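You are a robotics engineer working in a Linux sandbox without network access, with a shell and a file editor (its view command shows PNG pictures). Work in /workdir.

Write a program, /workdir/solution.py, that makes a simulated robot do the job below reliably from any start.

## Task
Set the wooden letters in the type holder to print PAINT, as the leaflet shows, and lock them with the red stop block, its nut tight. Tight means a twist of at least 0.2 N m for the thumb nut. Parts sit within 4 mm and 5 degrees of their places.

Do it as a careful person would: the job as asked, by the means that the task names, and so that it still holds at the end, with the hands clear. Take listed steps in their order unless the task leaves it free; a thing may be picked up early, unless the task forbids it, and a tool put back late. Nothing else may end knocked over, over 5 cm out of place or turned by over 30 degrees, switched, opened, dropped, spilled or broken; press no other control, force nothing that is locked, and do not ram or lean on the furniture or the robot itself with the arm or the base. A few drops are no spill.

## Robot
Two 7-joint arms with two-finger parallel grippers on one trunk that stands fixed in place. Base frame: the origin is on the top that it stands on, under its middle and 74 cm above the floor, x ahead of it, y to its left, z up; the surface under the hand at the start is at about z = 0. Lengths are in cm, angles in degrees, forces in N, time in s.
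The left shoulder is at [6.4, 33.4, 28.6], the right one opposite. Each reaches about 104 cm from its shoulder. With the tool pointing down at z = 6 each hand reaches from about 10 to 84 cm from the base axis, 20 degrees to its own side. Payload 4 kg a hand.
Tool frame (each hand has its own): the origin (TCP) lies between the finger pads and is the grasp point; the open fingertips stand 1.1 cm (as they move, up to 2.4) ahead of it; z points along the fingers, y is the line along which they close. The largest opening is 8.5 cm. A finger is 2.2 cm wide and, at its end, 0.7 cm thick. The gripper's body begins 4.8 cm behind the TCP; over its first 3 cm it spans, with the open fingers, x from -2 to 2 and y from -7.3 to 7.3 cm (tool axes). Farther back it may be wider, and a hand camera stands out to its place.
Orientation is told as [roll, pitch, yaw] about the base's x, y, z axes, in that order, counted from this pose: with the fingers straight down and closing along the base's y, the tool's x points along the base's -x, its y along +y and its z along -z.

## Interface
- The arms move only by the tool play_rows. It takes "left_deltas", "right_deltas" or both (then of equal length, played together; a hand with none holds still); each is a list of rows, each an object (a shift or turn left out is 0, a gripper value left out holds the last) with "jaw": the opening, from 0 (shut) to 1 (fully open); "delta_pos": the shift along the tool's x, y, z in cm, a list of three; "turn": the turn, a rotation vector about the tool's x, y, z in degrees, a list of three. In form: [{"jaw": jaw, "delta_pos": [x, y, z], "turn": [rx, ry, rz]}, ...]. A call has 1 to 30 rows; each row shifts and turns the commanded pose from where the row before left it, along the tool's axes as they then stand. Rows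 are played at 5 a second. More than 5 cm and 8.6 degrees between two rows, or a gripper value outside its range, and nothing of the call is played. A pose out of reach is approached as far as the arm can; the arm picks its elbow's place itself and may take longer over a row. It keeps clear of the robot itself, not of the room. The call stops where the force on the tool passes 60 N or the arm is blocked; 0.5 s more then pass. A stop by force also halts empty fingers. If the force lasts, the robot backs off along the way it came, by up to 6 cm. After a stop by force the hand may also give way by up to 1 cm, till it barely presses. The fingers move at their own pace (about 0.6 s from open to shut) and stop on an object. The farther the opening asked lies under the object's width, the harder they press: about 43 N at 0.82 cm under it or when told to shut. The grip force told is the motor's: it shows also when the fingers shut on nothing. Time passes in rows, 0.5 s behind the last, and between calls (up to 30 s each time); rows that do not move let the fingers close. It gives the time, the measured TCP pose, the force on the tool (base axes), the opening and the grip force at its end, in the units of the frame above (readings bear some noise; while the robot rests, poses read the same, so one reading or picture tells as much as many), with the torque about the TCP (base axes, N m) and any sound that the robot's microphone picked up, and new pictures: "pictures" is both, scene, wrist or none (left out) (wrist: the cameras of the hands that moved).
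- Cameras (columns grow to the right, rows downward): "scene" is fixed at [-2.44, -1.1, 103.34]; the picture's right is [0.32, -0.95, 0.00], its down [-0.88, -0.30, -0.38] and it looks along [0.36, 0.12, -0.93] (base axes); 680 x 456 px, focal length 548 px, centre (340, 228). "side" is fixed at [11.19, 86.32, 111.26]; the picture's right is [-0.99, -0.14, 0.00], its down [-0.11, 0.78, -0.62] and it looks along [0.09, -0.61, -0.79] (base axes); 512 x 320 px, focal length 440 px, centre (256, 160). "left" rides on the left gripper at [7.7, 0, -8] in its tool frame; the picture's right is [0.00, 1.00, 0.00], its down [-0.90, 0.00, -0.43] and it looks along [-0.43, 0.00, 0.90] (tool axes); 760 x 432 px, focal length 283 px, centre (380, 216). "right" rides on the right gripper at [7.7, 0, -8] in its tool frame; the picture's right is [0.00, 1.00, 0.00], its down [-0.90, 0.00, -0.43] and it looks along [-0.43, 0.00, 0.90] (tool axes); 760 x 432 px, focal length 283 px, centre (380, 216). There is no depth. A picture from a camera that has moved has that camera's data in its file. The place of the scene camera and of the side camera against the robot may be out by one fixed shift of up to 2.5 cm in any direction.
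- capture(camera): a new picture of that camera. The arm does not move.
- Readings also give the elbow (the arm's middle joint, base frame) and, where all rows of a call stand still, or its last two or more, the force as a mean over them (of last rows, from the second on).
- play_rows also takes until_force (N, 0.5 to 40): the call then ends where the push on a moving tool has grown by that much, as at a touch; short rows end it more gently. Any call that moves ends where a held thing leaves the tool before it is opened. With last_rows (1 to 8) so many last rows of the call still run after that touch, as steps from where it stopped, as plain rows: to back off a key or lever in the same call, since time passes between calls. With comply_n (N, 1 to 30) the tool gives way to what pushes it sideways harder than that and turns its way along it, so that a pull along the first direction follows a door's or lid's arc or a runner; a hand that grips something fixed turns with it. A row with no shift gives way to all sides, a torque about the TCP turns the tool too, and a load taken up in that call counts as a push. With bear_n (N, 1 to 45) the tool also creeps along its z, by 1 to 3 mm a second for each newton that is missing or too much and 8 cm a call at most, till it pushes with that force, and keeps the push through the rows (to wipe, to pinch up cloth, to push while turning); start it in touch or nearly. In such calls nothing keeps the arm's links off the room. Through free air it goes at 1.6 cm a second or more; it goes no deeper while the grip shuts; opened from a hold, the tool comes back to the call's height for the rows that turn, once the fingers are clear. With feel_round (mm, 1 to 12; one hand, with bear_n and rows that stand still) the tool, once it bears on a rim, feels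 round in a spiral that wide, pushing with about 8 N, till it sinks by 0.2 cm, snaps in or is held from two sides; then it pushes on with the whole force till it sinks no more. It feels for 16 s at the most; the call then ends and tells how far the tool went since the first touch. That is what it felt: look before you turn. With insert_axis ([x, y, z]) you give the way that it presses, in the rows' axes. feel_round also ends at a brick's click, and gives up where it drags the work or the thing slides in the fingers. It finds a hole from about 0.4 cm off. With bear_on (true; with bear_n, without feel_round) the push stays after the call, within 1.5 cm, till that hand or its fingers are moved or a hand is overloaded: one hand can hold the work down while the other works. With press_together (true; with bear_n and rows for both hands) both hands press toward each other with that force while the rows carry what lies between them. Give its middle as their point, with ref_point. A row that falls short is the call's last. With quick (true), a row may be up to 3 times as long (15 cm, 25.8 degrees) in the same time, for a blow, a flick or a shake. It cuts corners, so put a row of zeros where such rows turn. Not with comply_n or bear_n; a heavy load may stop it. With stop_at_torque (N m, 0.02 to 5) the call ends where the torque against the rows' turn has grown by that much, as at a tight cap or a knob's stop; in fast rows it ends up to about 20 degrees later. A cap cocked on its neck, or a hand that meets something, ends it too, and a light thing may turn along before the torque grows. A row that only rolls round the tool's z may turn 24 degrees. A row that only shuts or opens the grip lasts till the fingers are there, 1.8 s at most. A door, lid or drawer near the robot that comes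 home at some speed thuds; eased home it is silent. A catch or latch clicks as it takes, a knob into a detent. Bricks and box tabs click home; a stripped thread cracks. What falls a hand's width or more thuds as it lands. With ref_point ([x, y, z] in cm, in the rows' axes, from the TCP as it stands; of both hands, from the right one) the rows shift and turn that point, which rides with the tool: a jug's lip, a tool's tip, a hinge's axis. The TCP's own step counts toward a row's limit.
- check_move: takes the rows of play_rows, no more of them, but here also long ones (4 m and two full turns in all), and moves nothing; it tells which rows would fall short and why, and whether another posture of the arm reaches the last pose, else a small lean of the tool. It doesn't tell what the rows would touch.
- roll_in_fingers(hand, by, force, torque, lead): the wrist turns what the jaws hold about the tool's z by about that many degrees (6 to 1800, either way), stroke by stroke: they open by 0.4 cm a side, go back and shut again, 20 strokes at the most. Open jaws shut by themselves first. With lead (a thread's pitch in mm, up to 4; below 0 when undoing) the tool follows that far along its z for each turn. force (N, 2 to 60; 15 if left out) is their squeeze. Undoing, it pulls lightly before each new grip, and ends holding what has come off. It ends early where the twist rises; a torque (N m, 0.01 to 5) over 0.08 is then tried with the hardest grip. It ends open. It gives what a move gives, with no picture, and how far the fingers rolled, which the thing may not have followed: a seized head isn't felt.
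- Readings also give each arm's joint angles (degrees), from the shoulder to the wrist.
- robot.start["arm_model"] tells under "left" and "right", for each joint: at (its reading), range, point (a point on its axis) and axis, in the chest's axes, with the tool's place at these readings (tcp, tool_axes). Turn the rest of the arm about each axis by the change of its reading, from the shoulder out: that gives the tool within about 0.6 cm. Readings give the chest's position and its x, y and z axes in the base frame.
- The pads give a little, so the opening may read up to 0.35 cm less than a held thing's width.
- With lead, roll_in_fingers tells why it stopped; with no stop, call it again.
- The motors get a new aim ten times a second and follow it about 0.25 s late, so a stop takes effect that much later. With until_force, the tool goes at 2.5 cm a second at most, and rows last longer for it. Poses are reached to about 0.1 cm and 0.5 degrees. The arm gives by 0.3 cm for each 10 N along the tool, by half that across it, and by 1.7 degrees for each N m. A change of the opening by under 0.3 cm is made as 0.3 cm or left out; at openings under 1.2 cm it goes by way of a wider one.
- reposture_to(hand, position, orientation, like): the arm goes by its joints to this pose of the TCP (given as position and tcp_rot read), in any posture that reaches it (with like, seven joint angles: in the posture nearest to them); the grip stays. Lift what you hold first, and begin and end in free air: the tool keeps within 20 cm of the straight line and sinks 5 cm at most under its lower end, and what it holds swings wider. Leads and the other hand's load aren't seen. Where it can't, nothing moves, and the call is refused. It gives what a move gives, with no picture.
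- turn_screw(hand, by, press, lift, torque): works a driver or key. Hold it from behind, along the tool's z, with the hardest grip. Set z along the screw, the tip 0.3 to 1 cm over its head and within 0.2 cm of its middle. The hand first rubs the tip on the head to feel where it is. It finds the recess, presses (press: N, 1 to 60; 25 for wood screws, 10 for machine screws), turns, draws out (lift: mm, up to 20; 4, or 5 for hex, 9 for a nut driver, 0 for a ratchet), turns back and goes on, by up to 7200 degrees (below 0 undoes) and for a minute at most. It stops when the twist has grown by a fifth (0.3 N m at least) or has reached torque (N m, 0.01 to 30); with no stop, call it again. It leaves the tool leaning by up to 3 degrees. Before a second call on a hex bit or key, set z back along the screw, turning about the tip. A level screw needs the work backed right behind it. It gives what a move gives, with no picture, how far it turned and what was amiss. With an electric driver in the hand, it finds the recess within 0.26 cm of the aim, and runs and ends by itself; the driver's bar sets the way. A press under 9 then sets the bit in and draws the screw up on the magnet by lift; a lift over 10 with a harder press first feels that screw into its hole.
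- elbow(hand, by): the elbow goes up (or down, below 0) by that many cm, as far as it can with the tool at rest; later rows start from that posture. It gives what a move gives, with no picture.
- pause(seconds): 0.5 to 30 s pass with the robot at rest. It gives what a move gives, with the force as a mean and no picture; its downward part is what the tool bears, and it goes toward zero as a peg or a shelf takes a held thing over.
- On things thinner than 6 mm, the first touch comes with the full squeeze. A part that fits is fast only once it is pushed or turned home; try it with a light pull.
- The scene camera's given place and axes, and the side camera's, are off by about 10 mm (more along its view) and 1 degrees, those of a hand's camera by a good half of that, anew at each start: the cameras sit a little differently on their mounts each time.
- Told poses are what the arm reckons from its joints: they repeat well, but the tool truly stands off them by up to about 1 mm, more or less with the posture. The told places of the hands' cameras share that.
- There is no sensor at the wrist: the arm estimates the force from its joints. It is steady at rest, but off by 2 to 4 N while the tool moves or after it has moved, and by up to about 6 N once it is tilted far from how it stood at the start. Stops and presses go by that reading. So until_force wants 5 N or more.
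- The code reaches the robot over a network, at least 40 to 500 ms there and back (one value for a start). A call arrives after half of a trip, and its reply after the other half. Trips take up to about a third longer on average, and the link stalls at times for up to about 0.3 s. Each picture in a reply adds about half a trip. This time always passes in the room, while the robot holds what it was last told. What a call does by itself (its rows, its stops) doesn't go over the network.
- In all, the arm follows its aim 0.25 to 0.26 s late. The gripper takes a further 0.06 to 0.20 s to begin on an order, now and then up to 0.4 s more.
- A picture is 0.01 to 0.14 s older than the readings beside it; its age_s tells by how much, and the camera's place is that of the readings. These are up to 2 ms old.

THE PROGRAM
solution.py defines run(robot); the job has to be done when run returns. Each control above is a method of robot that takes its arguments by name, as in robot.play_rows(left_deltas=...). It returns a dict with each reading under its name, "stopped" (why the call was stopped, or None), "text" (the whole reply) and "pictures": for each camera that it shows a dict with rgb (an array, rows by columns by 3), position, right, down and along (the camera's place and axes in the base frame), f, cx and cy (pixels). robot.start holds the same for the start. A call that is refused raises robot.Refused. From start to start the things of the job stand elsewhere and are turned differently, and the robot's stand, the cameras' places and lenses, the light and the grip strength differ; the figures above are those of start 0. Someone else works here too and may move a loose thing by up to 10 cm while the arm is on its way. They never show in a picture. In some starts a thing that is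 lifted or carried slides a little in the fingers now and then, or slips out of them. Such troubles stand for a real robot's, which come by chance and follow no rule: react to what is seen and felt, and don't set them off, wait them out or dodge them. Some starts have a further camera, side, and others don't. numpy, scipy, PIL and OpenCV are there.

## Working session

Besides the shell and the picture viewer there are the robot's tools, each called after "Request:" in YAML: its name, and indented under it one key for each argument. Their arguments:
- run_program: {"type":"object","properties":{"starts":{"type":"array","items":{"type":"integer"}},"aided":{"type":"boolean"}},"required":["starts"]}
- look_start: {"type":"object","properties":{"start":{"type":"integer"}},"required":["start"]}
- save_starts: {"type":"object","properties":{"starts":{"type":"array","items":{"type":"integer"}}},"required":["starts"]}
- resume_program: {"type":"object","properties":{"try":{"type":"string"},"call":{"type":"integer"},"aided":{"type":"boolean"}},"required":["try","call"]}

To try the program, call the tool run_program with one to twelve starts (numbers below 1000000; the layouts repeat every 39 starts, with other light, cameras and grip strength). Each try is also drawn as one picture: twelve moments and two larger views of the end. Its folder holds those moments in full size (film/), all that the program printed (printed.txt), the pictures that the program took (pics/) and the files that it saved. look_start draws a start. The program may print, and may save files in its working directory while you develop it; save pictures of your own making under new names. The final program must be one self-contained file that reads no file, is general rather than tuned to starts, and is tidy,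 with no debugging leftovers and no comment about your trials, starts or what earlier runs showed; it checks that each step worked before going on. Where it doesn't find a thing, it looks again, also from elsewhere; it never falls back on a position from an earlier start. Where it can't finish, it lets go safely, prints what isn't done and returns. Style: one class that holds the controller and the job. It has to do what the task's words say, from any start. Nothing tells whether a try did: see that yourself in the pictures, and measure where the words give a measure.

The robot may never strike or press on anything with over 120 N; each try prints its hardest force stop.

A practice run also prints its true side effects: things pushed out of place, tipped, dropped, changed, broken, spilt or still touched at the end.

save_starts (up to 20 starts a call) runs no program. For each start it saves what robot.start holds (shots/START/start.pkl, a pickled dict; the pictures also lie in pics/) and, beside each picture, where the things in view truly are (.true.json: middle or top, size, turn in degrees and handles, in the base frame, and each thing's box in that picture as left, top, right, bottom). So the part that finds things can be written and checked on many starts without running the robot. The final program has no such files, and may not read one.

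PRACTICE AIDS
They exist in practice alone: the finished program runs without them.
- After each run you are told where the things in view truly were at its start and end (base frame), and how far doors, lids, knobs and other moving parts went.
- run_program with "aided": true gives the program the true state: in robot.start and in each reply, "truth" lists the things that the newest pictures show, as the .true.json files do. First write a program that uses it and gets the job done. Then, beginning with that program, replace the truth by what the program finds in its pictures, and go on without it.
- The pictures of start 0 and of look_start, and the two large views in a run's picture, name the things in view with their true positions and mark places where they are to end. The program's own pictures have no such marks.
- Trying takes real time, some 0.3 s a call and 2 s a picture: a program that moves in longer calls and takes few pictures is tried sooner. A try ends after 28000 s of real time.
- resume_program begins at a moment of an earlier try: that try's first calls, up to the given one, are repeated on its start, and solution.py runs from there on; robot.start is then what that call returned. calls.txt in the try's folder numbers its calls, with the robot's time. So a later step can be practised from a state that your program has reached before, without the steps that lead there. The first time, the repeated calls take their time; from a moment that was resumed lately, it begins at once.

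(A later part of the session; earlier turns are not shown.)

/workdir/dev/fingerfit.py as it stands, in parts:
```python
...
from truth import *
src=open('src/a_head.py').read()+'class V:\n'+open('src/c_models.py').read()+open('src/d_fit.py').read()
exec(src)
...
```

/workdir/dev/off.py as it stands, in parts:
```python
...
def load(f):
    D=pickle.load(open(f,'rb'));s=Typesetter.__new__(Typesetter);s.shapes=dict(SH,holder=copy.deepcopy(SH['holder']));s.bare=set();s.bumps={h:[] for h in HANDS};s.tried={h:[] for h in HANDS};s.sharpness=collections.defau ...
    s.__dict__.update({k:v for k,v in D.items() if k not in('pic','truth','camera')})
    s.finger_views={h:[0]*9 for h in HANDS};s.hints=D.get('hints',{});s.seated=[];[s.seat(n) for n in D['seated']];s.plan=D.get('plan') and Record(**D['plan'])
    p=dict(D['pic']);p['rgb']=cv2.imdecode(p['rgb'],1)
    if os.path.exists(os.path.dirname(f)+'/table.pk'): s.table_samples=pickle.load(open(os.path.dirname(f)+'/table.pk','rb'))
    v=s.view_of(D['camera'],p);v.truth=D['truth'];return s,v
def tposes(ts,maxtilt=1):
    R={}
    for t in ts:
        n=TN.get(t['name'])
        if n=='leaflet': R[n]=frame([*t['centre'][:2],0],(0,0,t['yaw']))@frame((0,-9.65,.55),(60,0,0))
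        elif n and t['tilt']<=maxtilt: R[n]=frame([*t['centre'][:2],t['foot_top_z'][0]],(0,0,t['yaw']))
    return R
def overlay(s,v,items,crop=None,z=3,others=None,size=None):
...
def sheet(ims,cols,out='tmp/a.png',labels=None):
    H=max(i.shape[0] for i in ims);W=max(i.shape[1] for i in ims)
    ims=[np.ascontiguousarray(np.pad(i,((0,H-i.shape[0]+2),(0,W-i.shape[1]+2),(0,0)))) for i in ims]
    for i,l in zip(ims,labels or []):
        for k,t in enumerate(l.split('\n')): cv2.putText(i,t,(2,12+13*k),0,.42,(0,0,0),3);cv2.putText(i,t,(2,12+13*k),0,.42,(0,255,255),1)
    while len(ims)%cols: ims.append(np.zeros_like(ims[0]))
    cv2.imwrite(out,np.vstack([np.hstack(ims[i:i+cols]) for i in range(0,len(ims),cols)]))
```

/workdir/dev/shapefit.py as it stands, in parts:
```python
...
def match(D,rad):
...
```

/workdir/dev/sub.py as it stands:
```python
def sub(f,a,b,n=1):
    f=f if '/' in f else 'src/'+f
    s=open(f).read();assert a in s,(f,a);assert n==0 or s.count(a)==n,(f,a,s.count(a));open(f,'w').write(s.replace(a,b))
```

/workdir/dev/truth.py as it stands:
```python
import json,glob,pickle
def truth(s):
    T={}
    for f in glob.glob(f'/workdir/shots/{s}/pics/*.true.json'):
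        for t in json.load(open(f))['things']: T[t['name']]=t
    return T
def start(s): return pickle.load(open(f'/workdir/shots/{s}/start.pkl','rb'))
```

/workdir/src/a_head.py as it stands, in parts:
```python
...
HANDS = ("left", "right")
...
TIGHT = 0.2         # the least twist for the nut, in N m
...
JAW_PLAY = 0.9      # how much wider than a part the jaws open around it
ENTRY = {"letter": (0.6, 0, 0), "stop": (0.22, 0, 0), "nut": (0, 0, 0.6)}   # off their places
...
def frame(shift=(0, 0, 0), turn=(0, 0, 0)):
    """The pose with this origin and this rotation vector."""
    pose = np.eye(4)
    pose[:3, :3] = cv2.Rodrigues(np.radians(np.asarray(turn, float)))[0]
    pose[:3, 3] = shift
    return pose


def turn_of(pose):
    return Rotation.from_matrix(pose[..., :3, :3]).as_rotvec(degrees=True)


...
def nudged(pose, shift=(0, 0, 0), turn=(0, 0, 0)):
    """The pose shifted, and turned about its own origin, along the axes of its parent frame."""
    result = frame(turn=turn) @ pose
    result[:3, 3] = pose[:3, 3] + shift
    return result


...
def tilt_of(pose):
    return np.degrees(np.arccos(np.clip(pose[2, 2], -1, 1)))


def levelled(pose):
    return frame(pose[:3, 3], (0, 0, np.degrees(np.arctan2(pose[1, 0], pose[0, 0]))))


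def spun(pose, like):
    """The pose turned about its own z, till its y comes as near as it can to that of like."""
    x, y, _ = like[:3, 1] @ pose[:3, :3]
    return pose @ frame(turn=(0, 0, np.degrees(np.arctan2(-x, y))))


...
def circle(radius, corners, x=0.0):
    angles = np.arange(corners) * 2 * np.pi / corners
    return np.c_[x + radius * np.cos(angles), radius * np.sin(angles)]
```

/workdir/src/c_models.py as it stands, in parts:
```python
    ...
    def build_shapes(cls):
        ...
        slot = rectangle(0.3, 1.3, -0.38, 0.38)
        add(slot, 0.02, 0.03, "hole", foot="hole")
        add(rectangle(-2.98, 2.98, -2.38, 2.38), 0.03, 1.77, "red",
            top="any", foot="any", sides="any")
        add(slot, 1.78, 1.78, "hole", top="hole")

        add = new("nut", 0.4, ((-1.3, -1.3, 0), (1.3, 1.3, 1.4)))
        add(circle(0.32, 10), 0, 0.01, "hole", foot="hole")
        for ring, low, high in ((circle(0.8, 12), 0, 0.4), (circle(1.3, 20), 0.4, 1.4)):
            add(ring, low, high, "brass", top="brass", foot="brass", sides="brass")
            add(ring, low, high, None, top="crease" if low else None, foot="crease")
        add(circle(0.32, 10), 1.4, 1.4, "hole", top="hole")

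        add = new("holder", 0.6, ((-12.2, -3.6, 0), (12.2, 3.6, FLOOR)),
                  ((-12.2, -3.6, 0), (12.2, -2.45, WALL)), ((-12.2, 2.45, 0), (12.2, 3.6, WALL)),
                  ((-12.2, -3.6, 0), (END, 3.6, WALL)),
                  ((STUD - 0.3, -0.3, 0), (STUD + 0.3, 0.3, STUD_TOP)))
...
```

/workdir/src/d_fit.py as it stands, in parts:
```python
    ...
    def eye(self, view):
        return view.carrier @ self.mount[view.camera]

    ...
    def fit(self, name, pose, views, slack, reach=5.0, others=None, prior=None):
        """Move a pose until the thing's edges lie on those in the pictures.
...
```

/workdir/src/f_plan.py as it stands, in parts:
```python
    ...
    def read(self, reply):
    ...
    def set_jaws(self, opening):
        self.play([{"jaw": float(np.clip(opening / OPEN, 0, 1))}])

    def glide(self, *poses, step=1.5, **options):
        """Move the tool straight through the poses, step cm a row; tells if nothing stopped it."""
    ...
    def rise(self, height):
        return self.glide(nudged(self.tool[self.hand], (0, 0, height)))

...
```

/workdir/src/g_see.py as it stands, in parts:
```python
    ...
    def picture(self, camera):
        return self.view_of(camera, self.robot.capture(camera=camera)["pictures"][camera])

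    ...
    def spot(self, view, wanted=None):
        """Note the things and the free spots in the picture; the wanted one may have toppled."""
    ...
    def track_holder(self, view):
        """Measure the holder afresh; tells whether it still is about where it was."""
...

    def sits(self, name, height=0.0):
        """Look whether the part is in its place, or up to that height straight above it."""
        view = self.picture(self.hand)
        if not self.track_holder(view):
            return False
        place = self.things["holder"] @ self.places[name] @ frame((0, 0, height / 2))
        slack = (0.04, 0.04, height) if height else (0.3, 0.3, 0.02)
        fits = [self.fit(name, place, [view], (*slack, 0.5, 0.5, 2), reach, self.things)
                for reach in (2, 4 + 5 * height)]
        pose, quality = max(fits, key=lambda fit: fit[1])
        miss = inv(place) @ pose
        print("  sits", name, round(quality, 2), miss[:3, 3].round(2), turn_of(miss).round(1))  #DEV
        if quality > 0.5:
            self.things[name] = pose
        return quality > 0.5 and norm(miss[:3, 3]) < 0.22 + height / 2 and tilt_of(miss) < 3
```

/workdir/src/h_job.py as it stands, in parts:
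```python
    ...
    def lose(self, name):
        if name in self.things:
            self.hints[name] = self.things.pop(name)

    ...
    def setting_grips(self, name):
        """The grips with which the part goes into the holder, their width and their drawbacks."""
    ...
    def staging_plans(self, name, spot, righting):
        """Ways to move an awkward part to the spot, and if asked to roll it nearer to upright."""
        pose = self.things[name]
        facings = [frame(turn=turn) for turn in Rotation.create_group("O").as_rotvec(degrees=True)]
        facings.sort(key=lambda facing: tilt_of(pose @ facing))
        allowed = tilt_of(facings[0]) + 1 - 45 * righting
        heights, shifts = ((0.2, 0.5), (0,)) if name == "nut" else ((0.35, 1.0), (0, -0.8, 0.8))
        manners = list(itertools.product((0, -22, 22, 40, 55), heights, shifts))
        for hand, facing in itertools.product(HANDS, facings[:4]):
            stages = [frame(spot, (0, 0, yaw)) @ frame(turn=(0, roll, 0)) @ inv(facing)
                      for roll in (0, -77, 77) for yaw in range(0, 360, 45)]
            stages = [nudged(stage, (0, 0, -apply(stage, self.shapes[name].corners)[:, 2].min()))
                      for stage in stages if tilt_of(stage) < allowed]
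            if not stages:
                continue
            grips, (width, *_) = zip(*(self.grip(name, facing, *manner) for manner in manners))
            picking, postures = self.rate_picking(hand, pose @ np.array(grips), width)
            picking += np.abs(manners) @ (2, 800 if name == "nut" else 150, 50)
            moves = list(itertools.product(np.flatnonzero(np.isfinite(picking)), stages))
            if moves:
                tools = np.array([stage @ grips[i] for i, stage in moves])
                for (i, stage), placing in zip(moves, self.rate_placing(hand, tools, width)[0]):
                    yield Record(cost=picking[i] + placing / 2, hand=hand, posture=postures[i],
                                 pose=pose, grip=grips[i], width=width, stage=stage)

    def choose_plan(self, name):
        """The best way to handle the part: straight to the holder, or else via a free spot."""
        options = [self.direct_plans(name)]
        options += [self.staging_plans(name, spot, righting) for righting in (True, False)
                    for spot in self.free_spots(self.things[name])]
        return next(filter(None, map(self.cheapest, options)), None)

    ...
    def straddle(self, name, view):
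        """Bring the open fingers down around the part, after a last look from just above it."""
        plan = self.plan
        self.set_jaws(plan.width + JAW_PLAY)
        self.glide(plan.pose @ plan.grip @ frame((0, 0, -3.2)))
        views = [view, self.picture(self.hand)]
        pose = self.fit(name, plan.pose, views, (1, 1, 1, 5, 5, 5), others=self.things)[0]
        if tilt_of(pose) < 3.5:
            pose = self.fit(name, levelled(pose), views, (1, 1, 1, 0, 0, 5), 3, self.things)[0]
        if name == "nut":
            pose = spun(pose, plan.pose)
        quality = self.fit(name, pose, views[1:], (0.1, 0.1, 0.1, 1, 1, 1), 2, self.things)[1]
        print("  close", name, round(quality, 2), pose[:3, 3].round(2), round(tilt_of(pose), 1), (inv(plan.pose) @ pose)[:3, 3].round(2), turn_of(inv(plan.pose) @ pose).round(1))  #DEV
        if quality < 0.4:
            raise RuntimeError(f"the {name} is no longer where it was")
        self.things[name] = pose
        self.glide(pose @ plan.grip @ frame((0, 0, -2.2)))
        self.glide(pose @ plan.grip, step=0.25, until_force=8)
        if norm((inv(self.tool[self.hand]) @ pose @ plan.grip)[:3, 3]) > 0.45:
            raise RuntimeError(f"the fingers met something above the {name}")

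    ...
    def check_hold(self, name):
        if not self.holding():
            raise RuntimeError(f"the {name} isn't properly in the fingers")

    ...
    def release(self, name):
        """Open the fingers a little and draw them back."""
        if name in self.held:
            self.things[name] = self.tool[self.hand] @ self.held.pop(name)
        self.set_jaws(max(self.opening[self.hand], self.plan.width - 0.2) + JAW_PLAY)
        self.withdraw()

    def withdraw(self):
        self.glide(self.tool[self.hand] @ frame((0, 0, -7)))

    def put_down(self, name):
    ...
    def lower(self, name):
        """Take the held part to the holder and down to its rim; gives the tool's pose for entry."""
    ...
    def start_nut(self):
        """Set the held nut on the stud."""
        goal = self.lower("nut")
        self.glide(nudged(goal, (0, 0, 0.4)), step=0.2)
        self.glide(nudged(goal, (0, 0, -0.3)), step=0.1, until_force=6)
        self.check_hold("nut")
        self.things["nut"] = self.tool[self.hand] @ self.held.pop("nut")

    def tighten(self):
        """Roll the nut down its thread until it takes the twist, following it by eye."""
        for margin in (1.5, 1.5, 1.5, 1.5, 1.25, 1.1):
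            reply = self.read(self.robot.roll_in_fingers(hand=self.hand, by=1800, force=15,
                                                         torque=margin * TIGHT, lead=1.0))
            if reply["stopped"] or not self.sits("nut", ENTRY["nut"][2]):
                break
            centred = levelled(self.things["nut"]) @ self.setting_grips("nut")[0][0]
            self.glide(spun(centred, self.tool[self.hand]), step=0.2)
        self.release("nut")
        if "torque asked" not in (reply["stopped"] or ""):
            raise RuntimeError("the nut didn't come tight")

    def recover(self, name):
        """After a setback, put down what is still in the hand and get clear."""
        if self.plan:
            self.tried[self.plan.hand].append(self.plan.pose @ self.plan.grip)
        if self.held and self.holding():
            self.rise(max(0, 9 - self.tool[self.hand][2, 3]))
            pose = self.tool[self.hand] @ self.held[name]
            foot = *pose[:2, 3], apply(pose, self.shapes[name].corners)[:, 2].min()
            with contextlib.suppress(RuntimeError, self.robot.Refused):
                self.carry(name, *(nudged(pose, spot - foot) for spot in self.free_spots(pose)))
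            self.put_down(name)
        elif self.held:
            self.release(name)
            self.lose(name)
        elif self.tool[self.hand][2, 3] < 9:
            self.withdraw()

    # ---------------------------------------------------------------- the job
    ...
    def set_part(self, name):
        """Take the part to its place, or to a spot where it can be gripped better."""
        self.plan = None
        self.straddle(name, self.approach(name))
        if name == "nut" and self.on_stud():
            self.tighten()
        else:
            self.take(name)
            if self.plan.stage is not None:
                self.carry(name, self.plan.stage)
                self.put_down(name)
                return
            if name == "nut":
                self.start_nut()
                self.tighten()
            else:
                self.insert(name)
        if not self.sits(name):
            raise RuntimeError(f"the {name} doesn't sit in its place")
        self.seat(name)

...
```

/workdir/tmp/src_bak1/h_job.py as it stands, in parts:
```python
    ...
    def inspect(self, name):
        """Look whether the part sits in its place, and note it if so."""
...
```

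View /workdir/tmp/a.png

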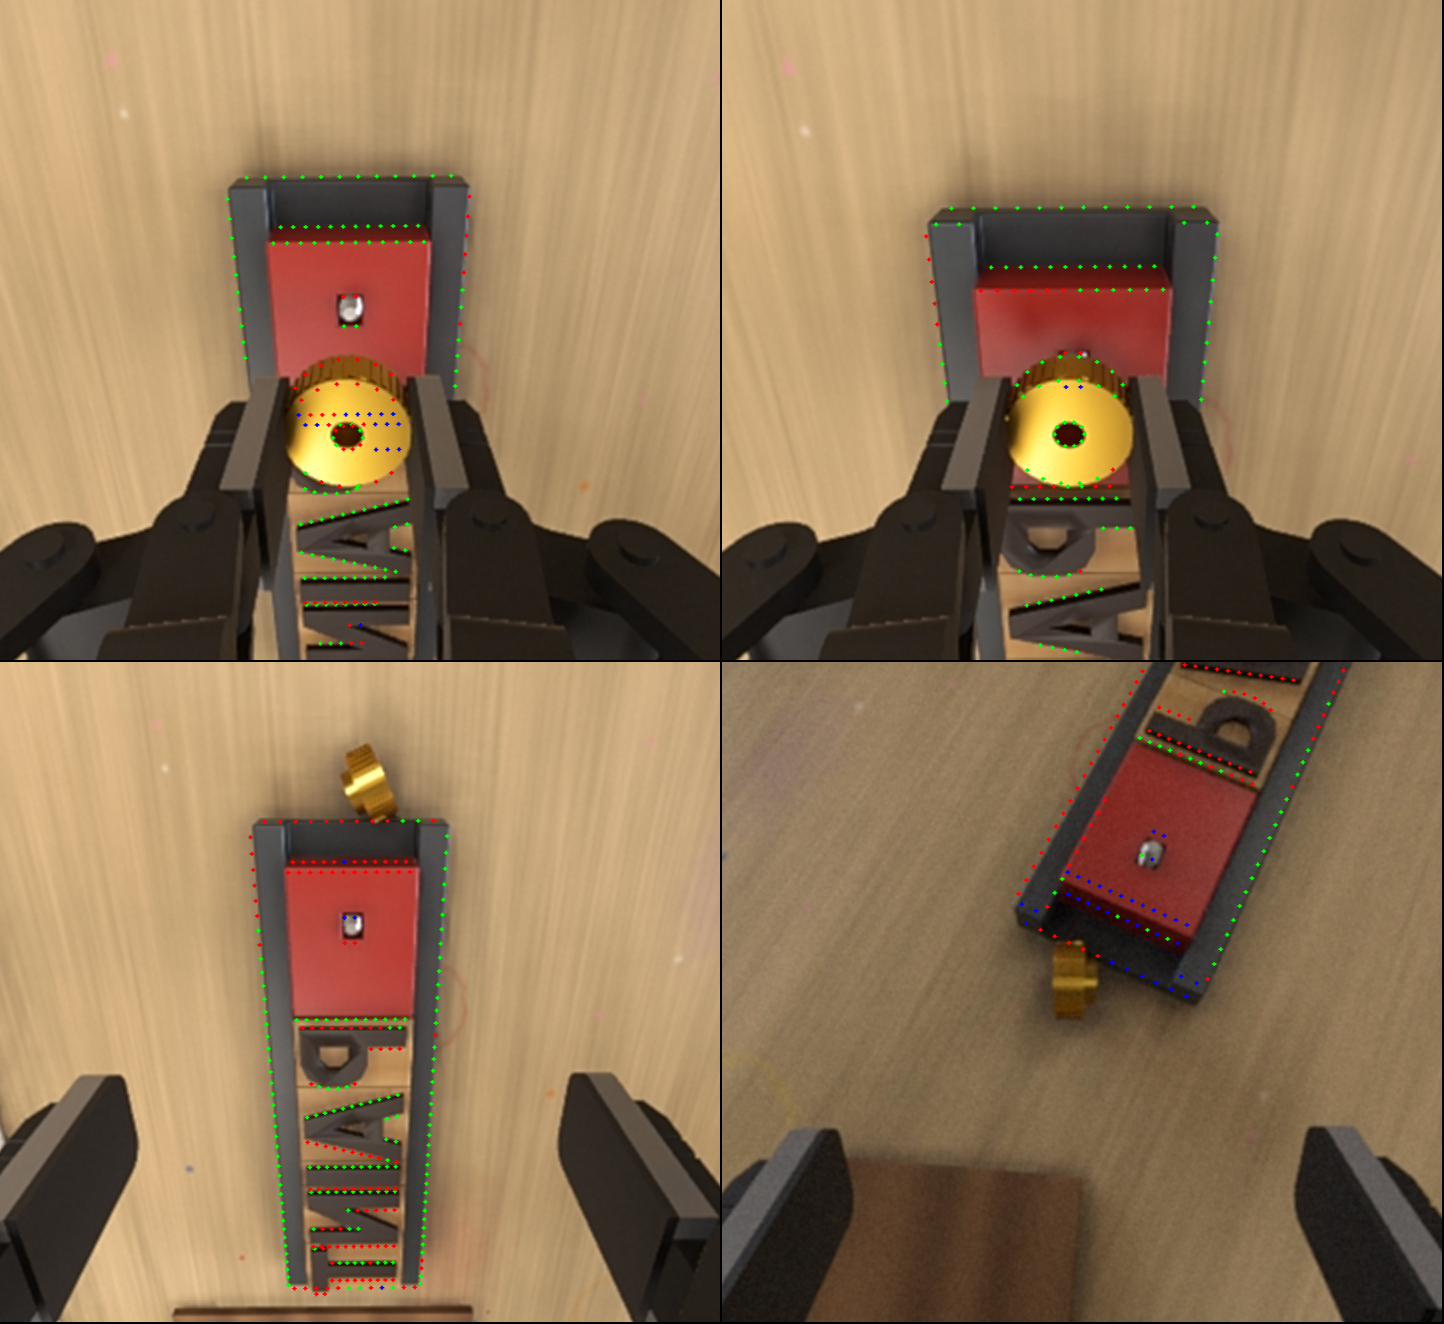

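```bash
cd /workdir && cat > tmp/t.py <<'E'
exec(open('dev/off.py').read())
# per run and hand: calibration applied, and error of measured parts against truth (tool frame)
import re
for d in sorted(glob.glob('runs/01[579]_start*')+glob.glob('runs/020_start*')):
    if not os.path.exists(d+'/log.txt'): continue
    L=open(d+'/log.txt').read().split('\n');E={h:[] for h in HANDS};C={}
    for i,l in enumerate(L):
        m=re.match(r'#(\d+) straddle/picture (\w+)',l)
        if not m: continue
        c=re.match(r'  close (\w+) ([\d.]+) \[([^]]*)\] ([\d.]+)',L[i+1])
        if not c or float(c[4])>0 or float(c[2])<.6: continue
        D=pickle.load(open(f'{d}/v{int(m[1]):03d}_{m[2]}.pkl','rb'));T=tposes(D['truth']);h=m[2]
        if c[1] not in T: continue
        E[h].append((np.array(c[3].split(),float)-T[c[1]][:3,3])@D['tool'][h][:3,:3])
        M=D['mount'][h]@inv(D['told_mount'][h]);C[h]=(D['mount'][h]-D['told_mount'][h])[:3,3],turn_of(M)
    print(d[5:],' '.join(f"{h[0]} n{len(E[h])} err{np.median(E[h],0)} cal{C[h][0].round(1)}" for h in HANDS if E[h]))
E
python tmp/t.py
```

```text
015_start10 l n4 err[ 0.02 -0.09 -0.1 ] cal[-0.2 -0.4  0.8]
015_start11 l n8 err[-0.05 -0.08  0.02] cal[ 0.5  0.1 -0.8] r n2 err[-0.11  0.04  0.06] cal[-0.6 -0.   0.5]
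015_start12 l n1 err[-0.23 -0.23  0.22] cal[-0.1 -0.1 -0.3] r n6 err[0.03 0.03 0.01] cal[-0.2  0.2 -0.1]
015_start13 l n4 err[ 0.08 -0.12 -0.01] cal[-0.2  0.3 -0.6] r n4 err[-0.04  0.03  0.14] cal[ 0.1 -0.8 -0.3]
015_start14 l n2 err[ 0.16 -0.01 -0.05] cal[-0.6 -0.2  1.2] r n5 err[-0.05 -0.   -0.05] cal[-0.1 -0.6  0.5]
015_start15 l n4 err[ 0.04  0.   -0.01] cal[-0.2  0.2  0.7] r n3 err[-0.1  -0.09  0.02] cal[ 0.5 -0.  -0.9]
015_start16 l n5 err[-0.05  0.15 -0.06] cal[-0.2 -0.4  0.6] r n1 err[-0.02  0.05 -0.07] cal[0.  0.1 0.2]
015_start9 l n3 err[-0.16 -0.05 -0.03] cal[-0.4  0.2  0.5] r n3 err[ 0.05  0.03 -0.07] cal[-0.5  0.3  1.1]
017_start17 l n7 err[ 0.07 -0.   -0.03] cal[-0.2 -0.1  1.3]
017_start18 l n6 err[-0.13 -0.    0.03] cal[-0.1 -0.2 -0.4] r n1 err[-0.06  0.02  0.08] cal[ 0.2 -0.1 -0.1]
017_start19 l n4 err[-0.11 -0.05  0.06] cal[ 0.4  0.3 -0.9] r n1 err[-0.16  0.09  0.19] cal[-0.2 -0.2 -0.7]
017_start20 l n9 err[ 0.13 -0.01  0.02] cal[-0.6  0.2  0.1] r n1 err[ 0.08 -0.03  0.01] cal[-0.4 -0.1  0.1]
017_start21 l n10 err[-0.02  0.07  0.01] cal[-0.7  0.3 -0. ]
017_start23 l n6 err[0.03 0.1  0.02] cal[ 0.2  0.4 -0.6] r n1 err[ 0.08 -0.11 -0.02] cal[-0.3  0.4  0.2]
017_start24 r n10 err[-0.06 -0.01 -0.01] cal[ 0.1  0.  -0.5]
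017_start26 l n3 err[ 0.01  0.15 -0.01] cal[0.1 0.4 1.1] r n3 err[-0.11 -0.06  0.03] cal[0.1 0.6 0.5]
017_start27 l n2 err[-0.12 -0.02  0.12] cal[ 0.1  0.3 -0.8] r n3 err[-0.    0.09  0.04] cal[ 0.4  0.4 -0.7]
019_start28 l n3 err[-0.04  0.11  0.07] cal[-0.3 -0.1  0.1] r n6 err[ 0.08 -0.05 -0.04] cal[-0.1 -0.2 -0.5]
019_start29 l n3 err[ 0.01 -0.02  0.04] cal[ 0.7  0.2 -1.3] r n4 err[-0.04 -0.08  0.01] cal[ 0.2 -0.4  0. ]
019_start30 
019_start31 l n6 err[-0.12  0.03 -0.02] cal[ 1.1 -0.4 -1.3] r n1 err[-0.1   0.06  0.08] cal[-0.4  0.1 -0.6]
019_start32 l n7 err[-0.05 -0.06  0.05] cal[ 0.1  0.4 -0.9]
019_start33 l n6 err[-0.06  0.1   0.04] cal[-0.9  0.6  0.8] r n1 err[-0.04 -0.06  0.14] cal[-0.1 -0.5  1.2]
020_start30 l n5 err[-0.2   0.14 -0.02] cal[ 0.1 -0.4 -0.4] r n2 err[0.01 0.02 0.06] cal[-0.3  0.3 -0.1]
020_start34 l n3 err[-0.08 -0.03  0.08] cal[ 0.7 -0.5 -0.9] r n3 err[-0.09 -0.02  0.05] cal[ 0.4 -0.4 -1.7]
020_start35 l n5 err[0.06 0.12 0.13] cal[ 0.2 -0.  -1.3] r n2 err[-0.02 -0.12 -0.03] cal[ 0.1 -0.1 -1.5]
020_start36 l n6 err[-0.12 -0.    0.06] cal[-1.2  0.2 -0.1] r n1 err[-0.01  0.01 -0.09] cal[-0.3  0.1  0.8]
020_start37 l n6 err[ 0.06 -0.    0.07] cal[-0.1 -0.3  0.2] r n1 err[ 0.05 -0.04  0.1 ] cal[-0.7 -0.8 -0.1]
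020_start38 l n5 err[0.09 0.03 0.06] cal[-0.2  0.3 -0. ] r n2 err[-0.07 -0.02  0.23] cal[ 0.9  0.1 -1.2]
```

```bash
cd /workdir && cat > dev/nut.py <<'E'
exec(open('dev/off.py').read())
# error of the nut's close measurement, against the run's median letter error
import re,io,contextlib
ims=[];lab=[];R=[]
for d in sorted(glob.glob('runs/01[579]_start*')+glob.glob('runs/02*_start*')):
    if not os.path.exists(d+'/log.txt'): continue
    L=open(d+'/log.txt').read().split('\n');prev=None;done=0
    for i,l in enumerate(L):
        m=re.match(r'#(\d+) (\S+)/picture (\w+)',l)
        if not m: continue
        f=f'{d}/v{int(m[1]):03d}_{m[3]}.pkl'
        if m[2]=='straddle' and L[i+1].startswith('  close nut') and not done:
            s,v=load(f);T=tposes(v.truth or [])
            if 'nut' in T and s.plan:
                v0=load(prev)[1];views=[v0,v];done=1
                p=s.fit('nut',s.plan.pose,views,(1,1,1,5,5,5),others=s.things)[0]
                p,q=s.fit('nut',levelled(p),views,(1,1,1,0,0,5),3,s.things)
                e=(p-T['nut'])[:3,3]@v.carrier[:3,:3];R.append(e)
                p1=s.fit('nut',p,[v],(1,1,1,0,0,5),3,s.things)[0];e1=(p1-T['nut'])[:3,3]@v.carrier[:3,:3]
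                g=nudged(p,(0,0,T['nut'][2,3]-p[2,3]));g=s.fit('nut',g,[v],(1,1,0,0,0,5),5,s.things)[0]
                ims.append(overlay(s,v,[('nut',g)],crop=6,z=4,size=240));lab.append(f'{d[5:]} q{q:.2f}\n{e[2]:.2f} {e1[2]:.2f}')
        prev=f
R=np.array(R);print(len(R),'mean',R.mean(0),'sd',R.std(0),'max',np.abs(R).max(0));print(R[:,2])
sheet(ims,6,labels=lab)
E
python dev/nut.py
```

```text
28 mean [-0.07 -0.    0.16] sd [0.11 0.08 0.1 ] max [0.31 0.23 0.4 ]
[ 0.07  0.12  0.27  0.4   0.12 -0.04  0.17  0.06  0.16  0.15  0.23  0.11  0.21  0.07  0.07  0.01  0.21  0.09  0.13  0.15  0.22  0.23  0.21  0.17  0.24  0.38  0.1   0.29]
```

View /workdir/tmp/a.png

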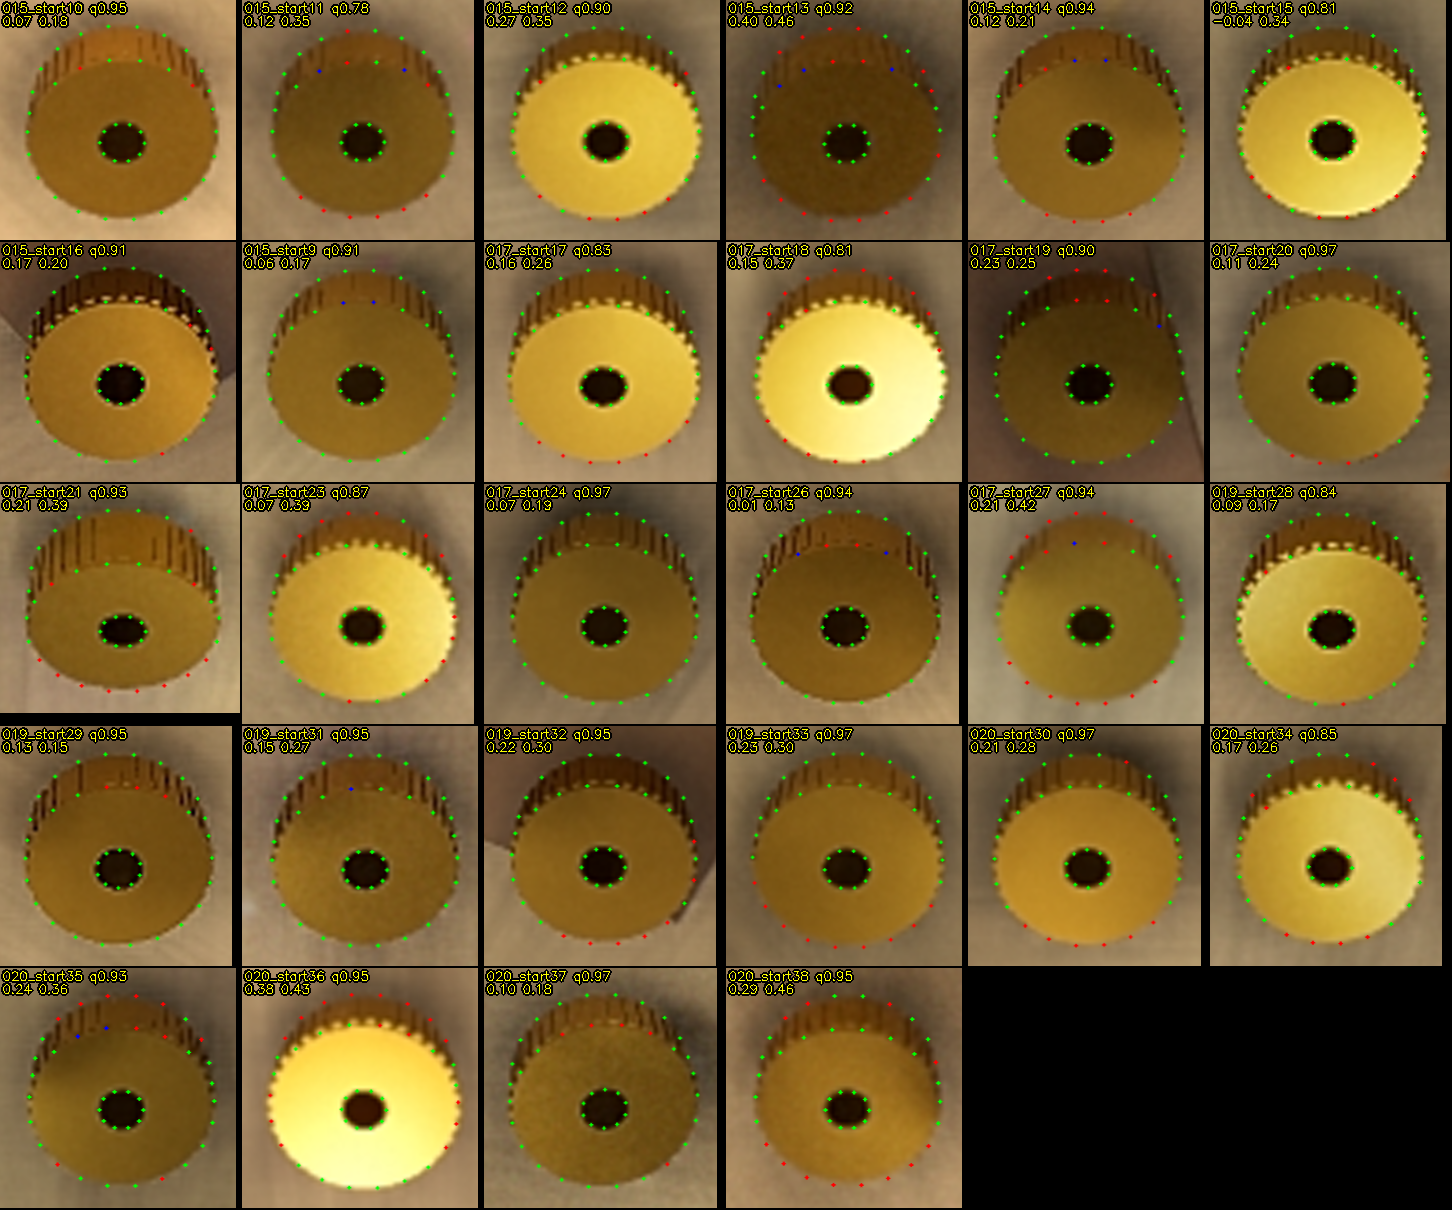

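```bash
cd /workdir && cat > tmp/e.py <<'E'
exec(open('dev/sub.py').read())
sub('c_models.py','(circle(1.3, 20), 0.4, 1.4)','(circle(1.275, 20), 0.4, 1.4)')
E
python tmp/e.py; python dev/nut.py; for f in runs/01[79]_start*/log.txt runs/020*/log.txt; do grep "start_nut/glide" $f | head -2 | sed 's/.*glide . [0-9.]* //; s/\] \[[^]]*\]//; s/ w [0-9.]*//' | tr '\n' ' ' | cut -c1-120; echo; done | grep .
```

```text
28 mean [-0.01 -0.    0.04] sd [0.12 0.08 0.1 ] max [0.22 0.24 0.32]
[-0.08  0.03  0.14  0.32 -0.03 -0.09  0.05 -0.06  0.03  0.08  0.14  0.02  0.14 -0.01 -0.1  -0.11  0.06 -0.05 -0.05 -0.02  0.08  0.06  0.07  0.06  0.09  0.2  -0.08  0.13]
[36.99, -8.93, 6.53 F [-0.3, -0.2, 1.1]   [36.99, -8.98, 6.03 F [-2.2, -1.2, 4.1]   
[35.19, -13.87, 6.54 F [-1.2, -1.0, 1.4]   [35.15, -13.88, 5.96 F [-1.3, -1.4, 3.5]   
[34.97, -15.26, 6.49 F [-0.4, 0.3, -0.7]   [35.01, -15.46, 5.98 F [0.5, -1.6, -7.6]  stopped in row 6 (right hand): touc
[23.96, -12.27, 6.51 F [-1.0, 0.5, 0.5]   [23.99, -12.37, 6.14 F [-0.3, 1.3, 0.9]  stopped in row 6 (left hand): touch 
[44.46, 20.65, 6.57 F [1.8, -0.3, 2.7]  hardest press of base, trunk or arm so far: 73 N [44.42, 20.58, 6.1 F [1.7, -0.7
[22.32, -13.62, 6.54 F [-0.3, 0.6, 0.5]   [22.32, -13.63, 6.18 F [-0.5, -0.3, 0.5]  stopped in row 5 (left hand): touch 
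[35.1, -26.95, 6.81 F [0.0, 0.3, 1.1]   [35.14, -26.92, 6.33 F [0.5, -1.2, 1.3]  stopped in row 7 (right hand): touch 
[31.61, -17.09, 6.71 F [-0.3, 1.2, -0.3]   [31.59, -17.09, 6.19 F [-1.3, -0.3, 0.8]  stopped in row 7 (right hand): touc
[25.46, -10.61, 6.58 F [-1.4, 0.8, 3.1]   [25.4, -10.58, 6.07 F [-0.5, 2.0, 3.1]  stopped in row 7 (right hand): touch 
[35.24, -22.8, 6.55 F [1.0, 1.0, 1.8]   [35.19, -22.71, 6.09 F [-0.2, -1.7, 1.3]  stopped in row 7 (right hand): touch 
[33.57, -14.28, 6.39 F [-0.2, -1.7, -0.2]   [33.58, -14.28, 6.0 F [-0.2, -0.6, -0.7]  stopped in row 6 (left hand): touc
[33.72, -15.15, 6.52 F [0.0, 0.0, -0.5]   [33.66, -15.13, 5.88 F [0.1, 0.3, 0.7]  stopped in row 8 (left hand): touch 
[25.01, -10.49, 6.51 F [-0.7, -1.2, -0.5]   [24.97, -10.38, 5.87 F [1.2, -1.3, 0.4]  stopped in row 8 (left hand): touch
[35.15, -25.34, 6.61 F [1.7, -0.7, 1.0]   [35.13, -25.28, 6.01 F [0.8, -1.6, 1.4]  stopped in row 8 (right hand): touch 
[36.91, -14.07, 6.77 F [-1.9, -0.6, -0.5]   [36.8, -14.04, 6.09 F [0.9, 0.3, -0.6]  stopped in row 8 (right hand): touch
[37.47, -7.15, 6.37 F [1.4, 2.4, -2.5]   [37.53, -7.16, 5.91 F [1.1, 2.2, -0.1]  stopped in row 8 (left hand): touch 
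[33.14, -14.85, 6.62 F [1.5, 1.2, -0.9]   [32.95, -14.7, 5.84 F [-0.5, 2.2, 0.5]   
[34.89, -15.98, 6.64 F [-0.3, -0.2, -0.7]   [34.8, -15.96, 6.0 F [0.2, -0.2, -0.4]   
[35.07, -15.24, 6.72 F [-0.1, 0.4, -0.9]   [35.03, -15.25, 6.1 F [0.3, 0.6, 0.5]  stopped in row 9 (right hand): touch 
```

```bash
cd /workdir && cat > tmp/e.py <<'E'
exec(open('dev/sub.py').read())
s=open('src/g_see.py').read();i=s.index('    def sits(')
open('src/g_see.py','w').write(s[:i]+'''    def inspect(self, name, height=0.0, slack=(0.3, 0.3, 0.02)):
        """Look how far the part is off its place, expecting it about that height above it."""
        view = self.picture(self.hand)
        if not self.track_holder(view):
            raise RuntimeError("the holder has moved")
        place = self.things["holder"] @ self.places[name]
        fits = [self.fit(name, nudged(place, (0, 0, height)), [view], (*slack, 0.5, 0.5, 2), reach,
                         self.things) for reach in (2, 4, 7)]
        pose, quality = max(fits, key=lambda fit: fit[1])
        miss = inv(place) @ pose
        print("  sits", name, round(quality, 2), miss[:3, 3].round(2), turn_of(miss).round(1))  #DEV
        if quality < 0.5 or tilt_of(miss) > 3:
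            raise RuntimeError(f"the {name} isn't seen at its place")
        if name not in self.held:
            self.things[name] = pose
        return miss[:3, 3]

''')
sub('h_job.py','''        """Set the held nut on the stud."""
        goal = self.lower("nut")
        self.glide(nudged(goal, (0, 0, 0.4)), step=0.2)
        self.glide(nudged(goal, (0, 0, -0.3)), step=0.1, until_force=6)
        self.check_hold("nut")
        self.things["nut"] = self.tool[self.hand] @ self.held.pop("nut")
''','''        """Set the held nut down on the stud, and anew until it is seen to be centred on it."""
        goal = self.lower("nut")
        for _ in range(4):
            self.glide(nudged(goal, (0, 0, 0.4)), step=0.2)
            self.glide(nudged(goal, (0, 0, -0.6)), step=0.1, until_force=6)
            self.check_hold("nut")
            miss = self.inspect("nut", ENTRY["nut"][2]) * (1, 1, 0)
            if norm(miss) < 0.16:
                self.things["nut"] = self.tool[self.hand] @ self.held.pop("nut")
                return
            goal = nudged(self.tool[self.hand], -self.things["holder"][:3, :3] @ miss)
            self.rise(0.4)
        raise RuntimeError("the nut doesn't go on the stud")
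''')
s=open('src/h_job.py').read();i=s.index('    def tighten(');j=s.index('    def recover(')
open('src/h_job.py','w').write(s[:i]+'''    def tighten(self):
        """Roll the nut down its thread until it takes the twist, following it by eye.

        The twist has a margin, which is cut while the fingers slip on a nut that is already down.
        """
        margin = 0.5
        for _ in range(6):
            reply = self.read(self.robot.roll_in_fingers(hand=self.hand, by=1800, force=15,
                                                         torque=(1 + margin) * TIGHT, lead=1.0))
            if reply["stopped"]:
                break
            if self.inspect("nut", 0.3, (0.04, 0.04, 0.6))[2] < 0.03:
                margin /= 2
            centred = levelled(self.things["nut"]) @ self.setting_grips("nut")[0][0]
            self.glide(spun(centred, self.tool[self.hand]), step=0.2)
        if "torque asked" not in (reply["stopped"] or ""):
            raise RuntimeError("the nut didn't come tight")
        self.release("nut")

'''+s[j:])
sub('h_job.py','''        elif self.held:
            self.release(name)
            self.lose(name)
        elif self.tool[self.hand][2, 3] < 9:
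            self.withdraw()
''','''        elif self.held:
            self.release(name)
            self.lose(name)
        elif self.plan and self.tool[self.hand][2, 3] < 9:
            self.release(name)
''')
sub('h_job.py','''        self.set_jaws(max(self.opening[self.hand], self.plan.width - 0.2) + JAW_PLAY)
        self.withdraw()

    def withdraw(self):
        self.glide(self.tool[self.hand] @ frame((0, 0, -7)))
''','''            width = max(width, self.opening[self.hand])
        if self.opening[self.hand] < width + JAW_PLAY / 2:
            self.set_jaws(width + JAW_PLAY)
        self.glide(self.tool[self.hand] @ frame((0, 0, -7)))
''')
sub('h_job.py','''        if name in self.held:
            self.things[name] = self.tool[self.hand] @ self.held.pop(name)
''','''        width = self.plan.width
        if name in self.held:
            self.things[name] = self.tool[self.hand] @ self.held.pop(name)
''')
sub('h_job.py','if not self.sits(name):','if norm(self.inspect(name)) > 0.22:')
sub('h_job.py','''            pose = self.fit(name, levelled(pose), views, (1, 1, 1, 0, 0, 5), 3, self.things)[0]
''','''            prior, slack = levelled(pose), [1, 1, 1, 0, 0, 5]
            if prior[2, 3] < 0.2:       # it stands on the table top
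                prior[2, 3], slack[2] = 0, 0.01
            pose = self.fit(name, levelled(pose), views, slack, 3, self.things, prior)[0]
''')
sub('h_job.py','''        heights, shifts = ((0.2, 0.5), (0,)) if name == "nut" else ((0.35, 1.0), (0, -0.8, 0.8))
        manners = list(itertools.product((0, -22, 22, 40, 55), heights, shifts))
''','''        tall = abs(self.shapes[name].size @ facings[0][:3, 2])
        heights = min(tall, 2.6) * np.array([0.14, 0.3, 0.5])
        manners = list(itertools.product((0, -22, 22, 40, 55), heights, (0, -0.7, 0.7)))
''')
sub('h_job.py','''(2, 800 if name == "nut" else 150, 50)''','''((2, 800, 300) if name == "nut" else (2, 150, 50))''')
E
python tmp/e.py; grep -n "sits(\|withdraw" src/*.py dev/*.py | cut -c1-140
cat > tmp/t.py <<'E'
exec(open('dev/off.py').read())
for f in ('191_left','198_right','200_right'):
    s,v=load(f'runs/020_start36/v{f}.pkl');s.spot(v,'nut');t0=time.time();p=s.choose_plan('nut')
    print(f,s.things['nut'][:3,3],time.time()-t0,p and (p.hand,p.cost,p.width,tilt_of(p.stage),(p.pose@p.grip)[:3,2:].T))
E
python tmp/t.py
```

```text
191_left [ 33.03 -19.18   1.33] 16.910155773162842 ('left', np.float64(1081.2370719851353), np.float64(1.3999999999999992), np.float64(90.0), array([[ -0.02,  -0.01,  -1.  ],
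       [ 32.74, -20.1 ,   2.79]]))
198_right [ 33.21 -19.42   0.97] 13.319057941436768 ('right', np.float64(1196.9032278975758), np.float64(1.400000000000001), np.float64(90.0), array([[ -0.26,   0.6 ,  -0.76],
       [ 32.88, -20.5 ,   2.95]]))
200_right [ 33.2  -19.47   0.77] 9.850937604904175 ('right', np.float64(1544.8131846803187), np.float64(1.400000000000001), np.float64(90.0), array([[  0.11,  -0.33,  -0.94],
       [ 32.78, -19.99,   2.9 ]]))
```

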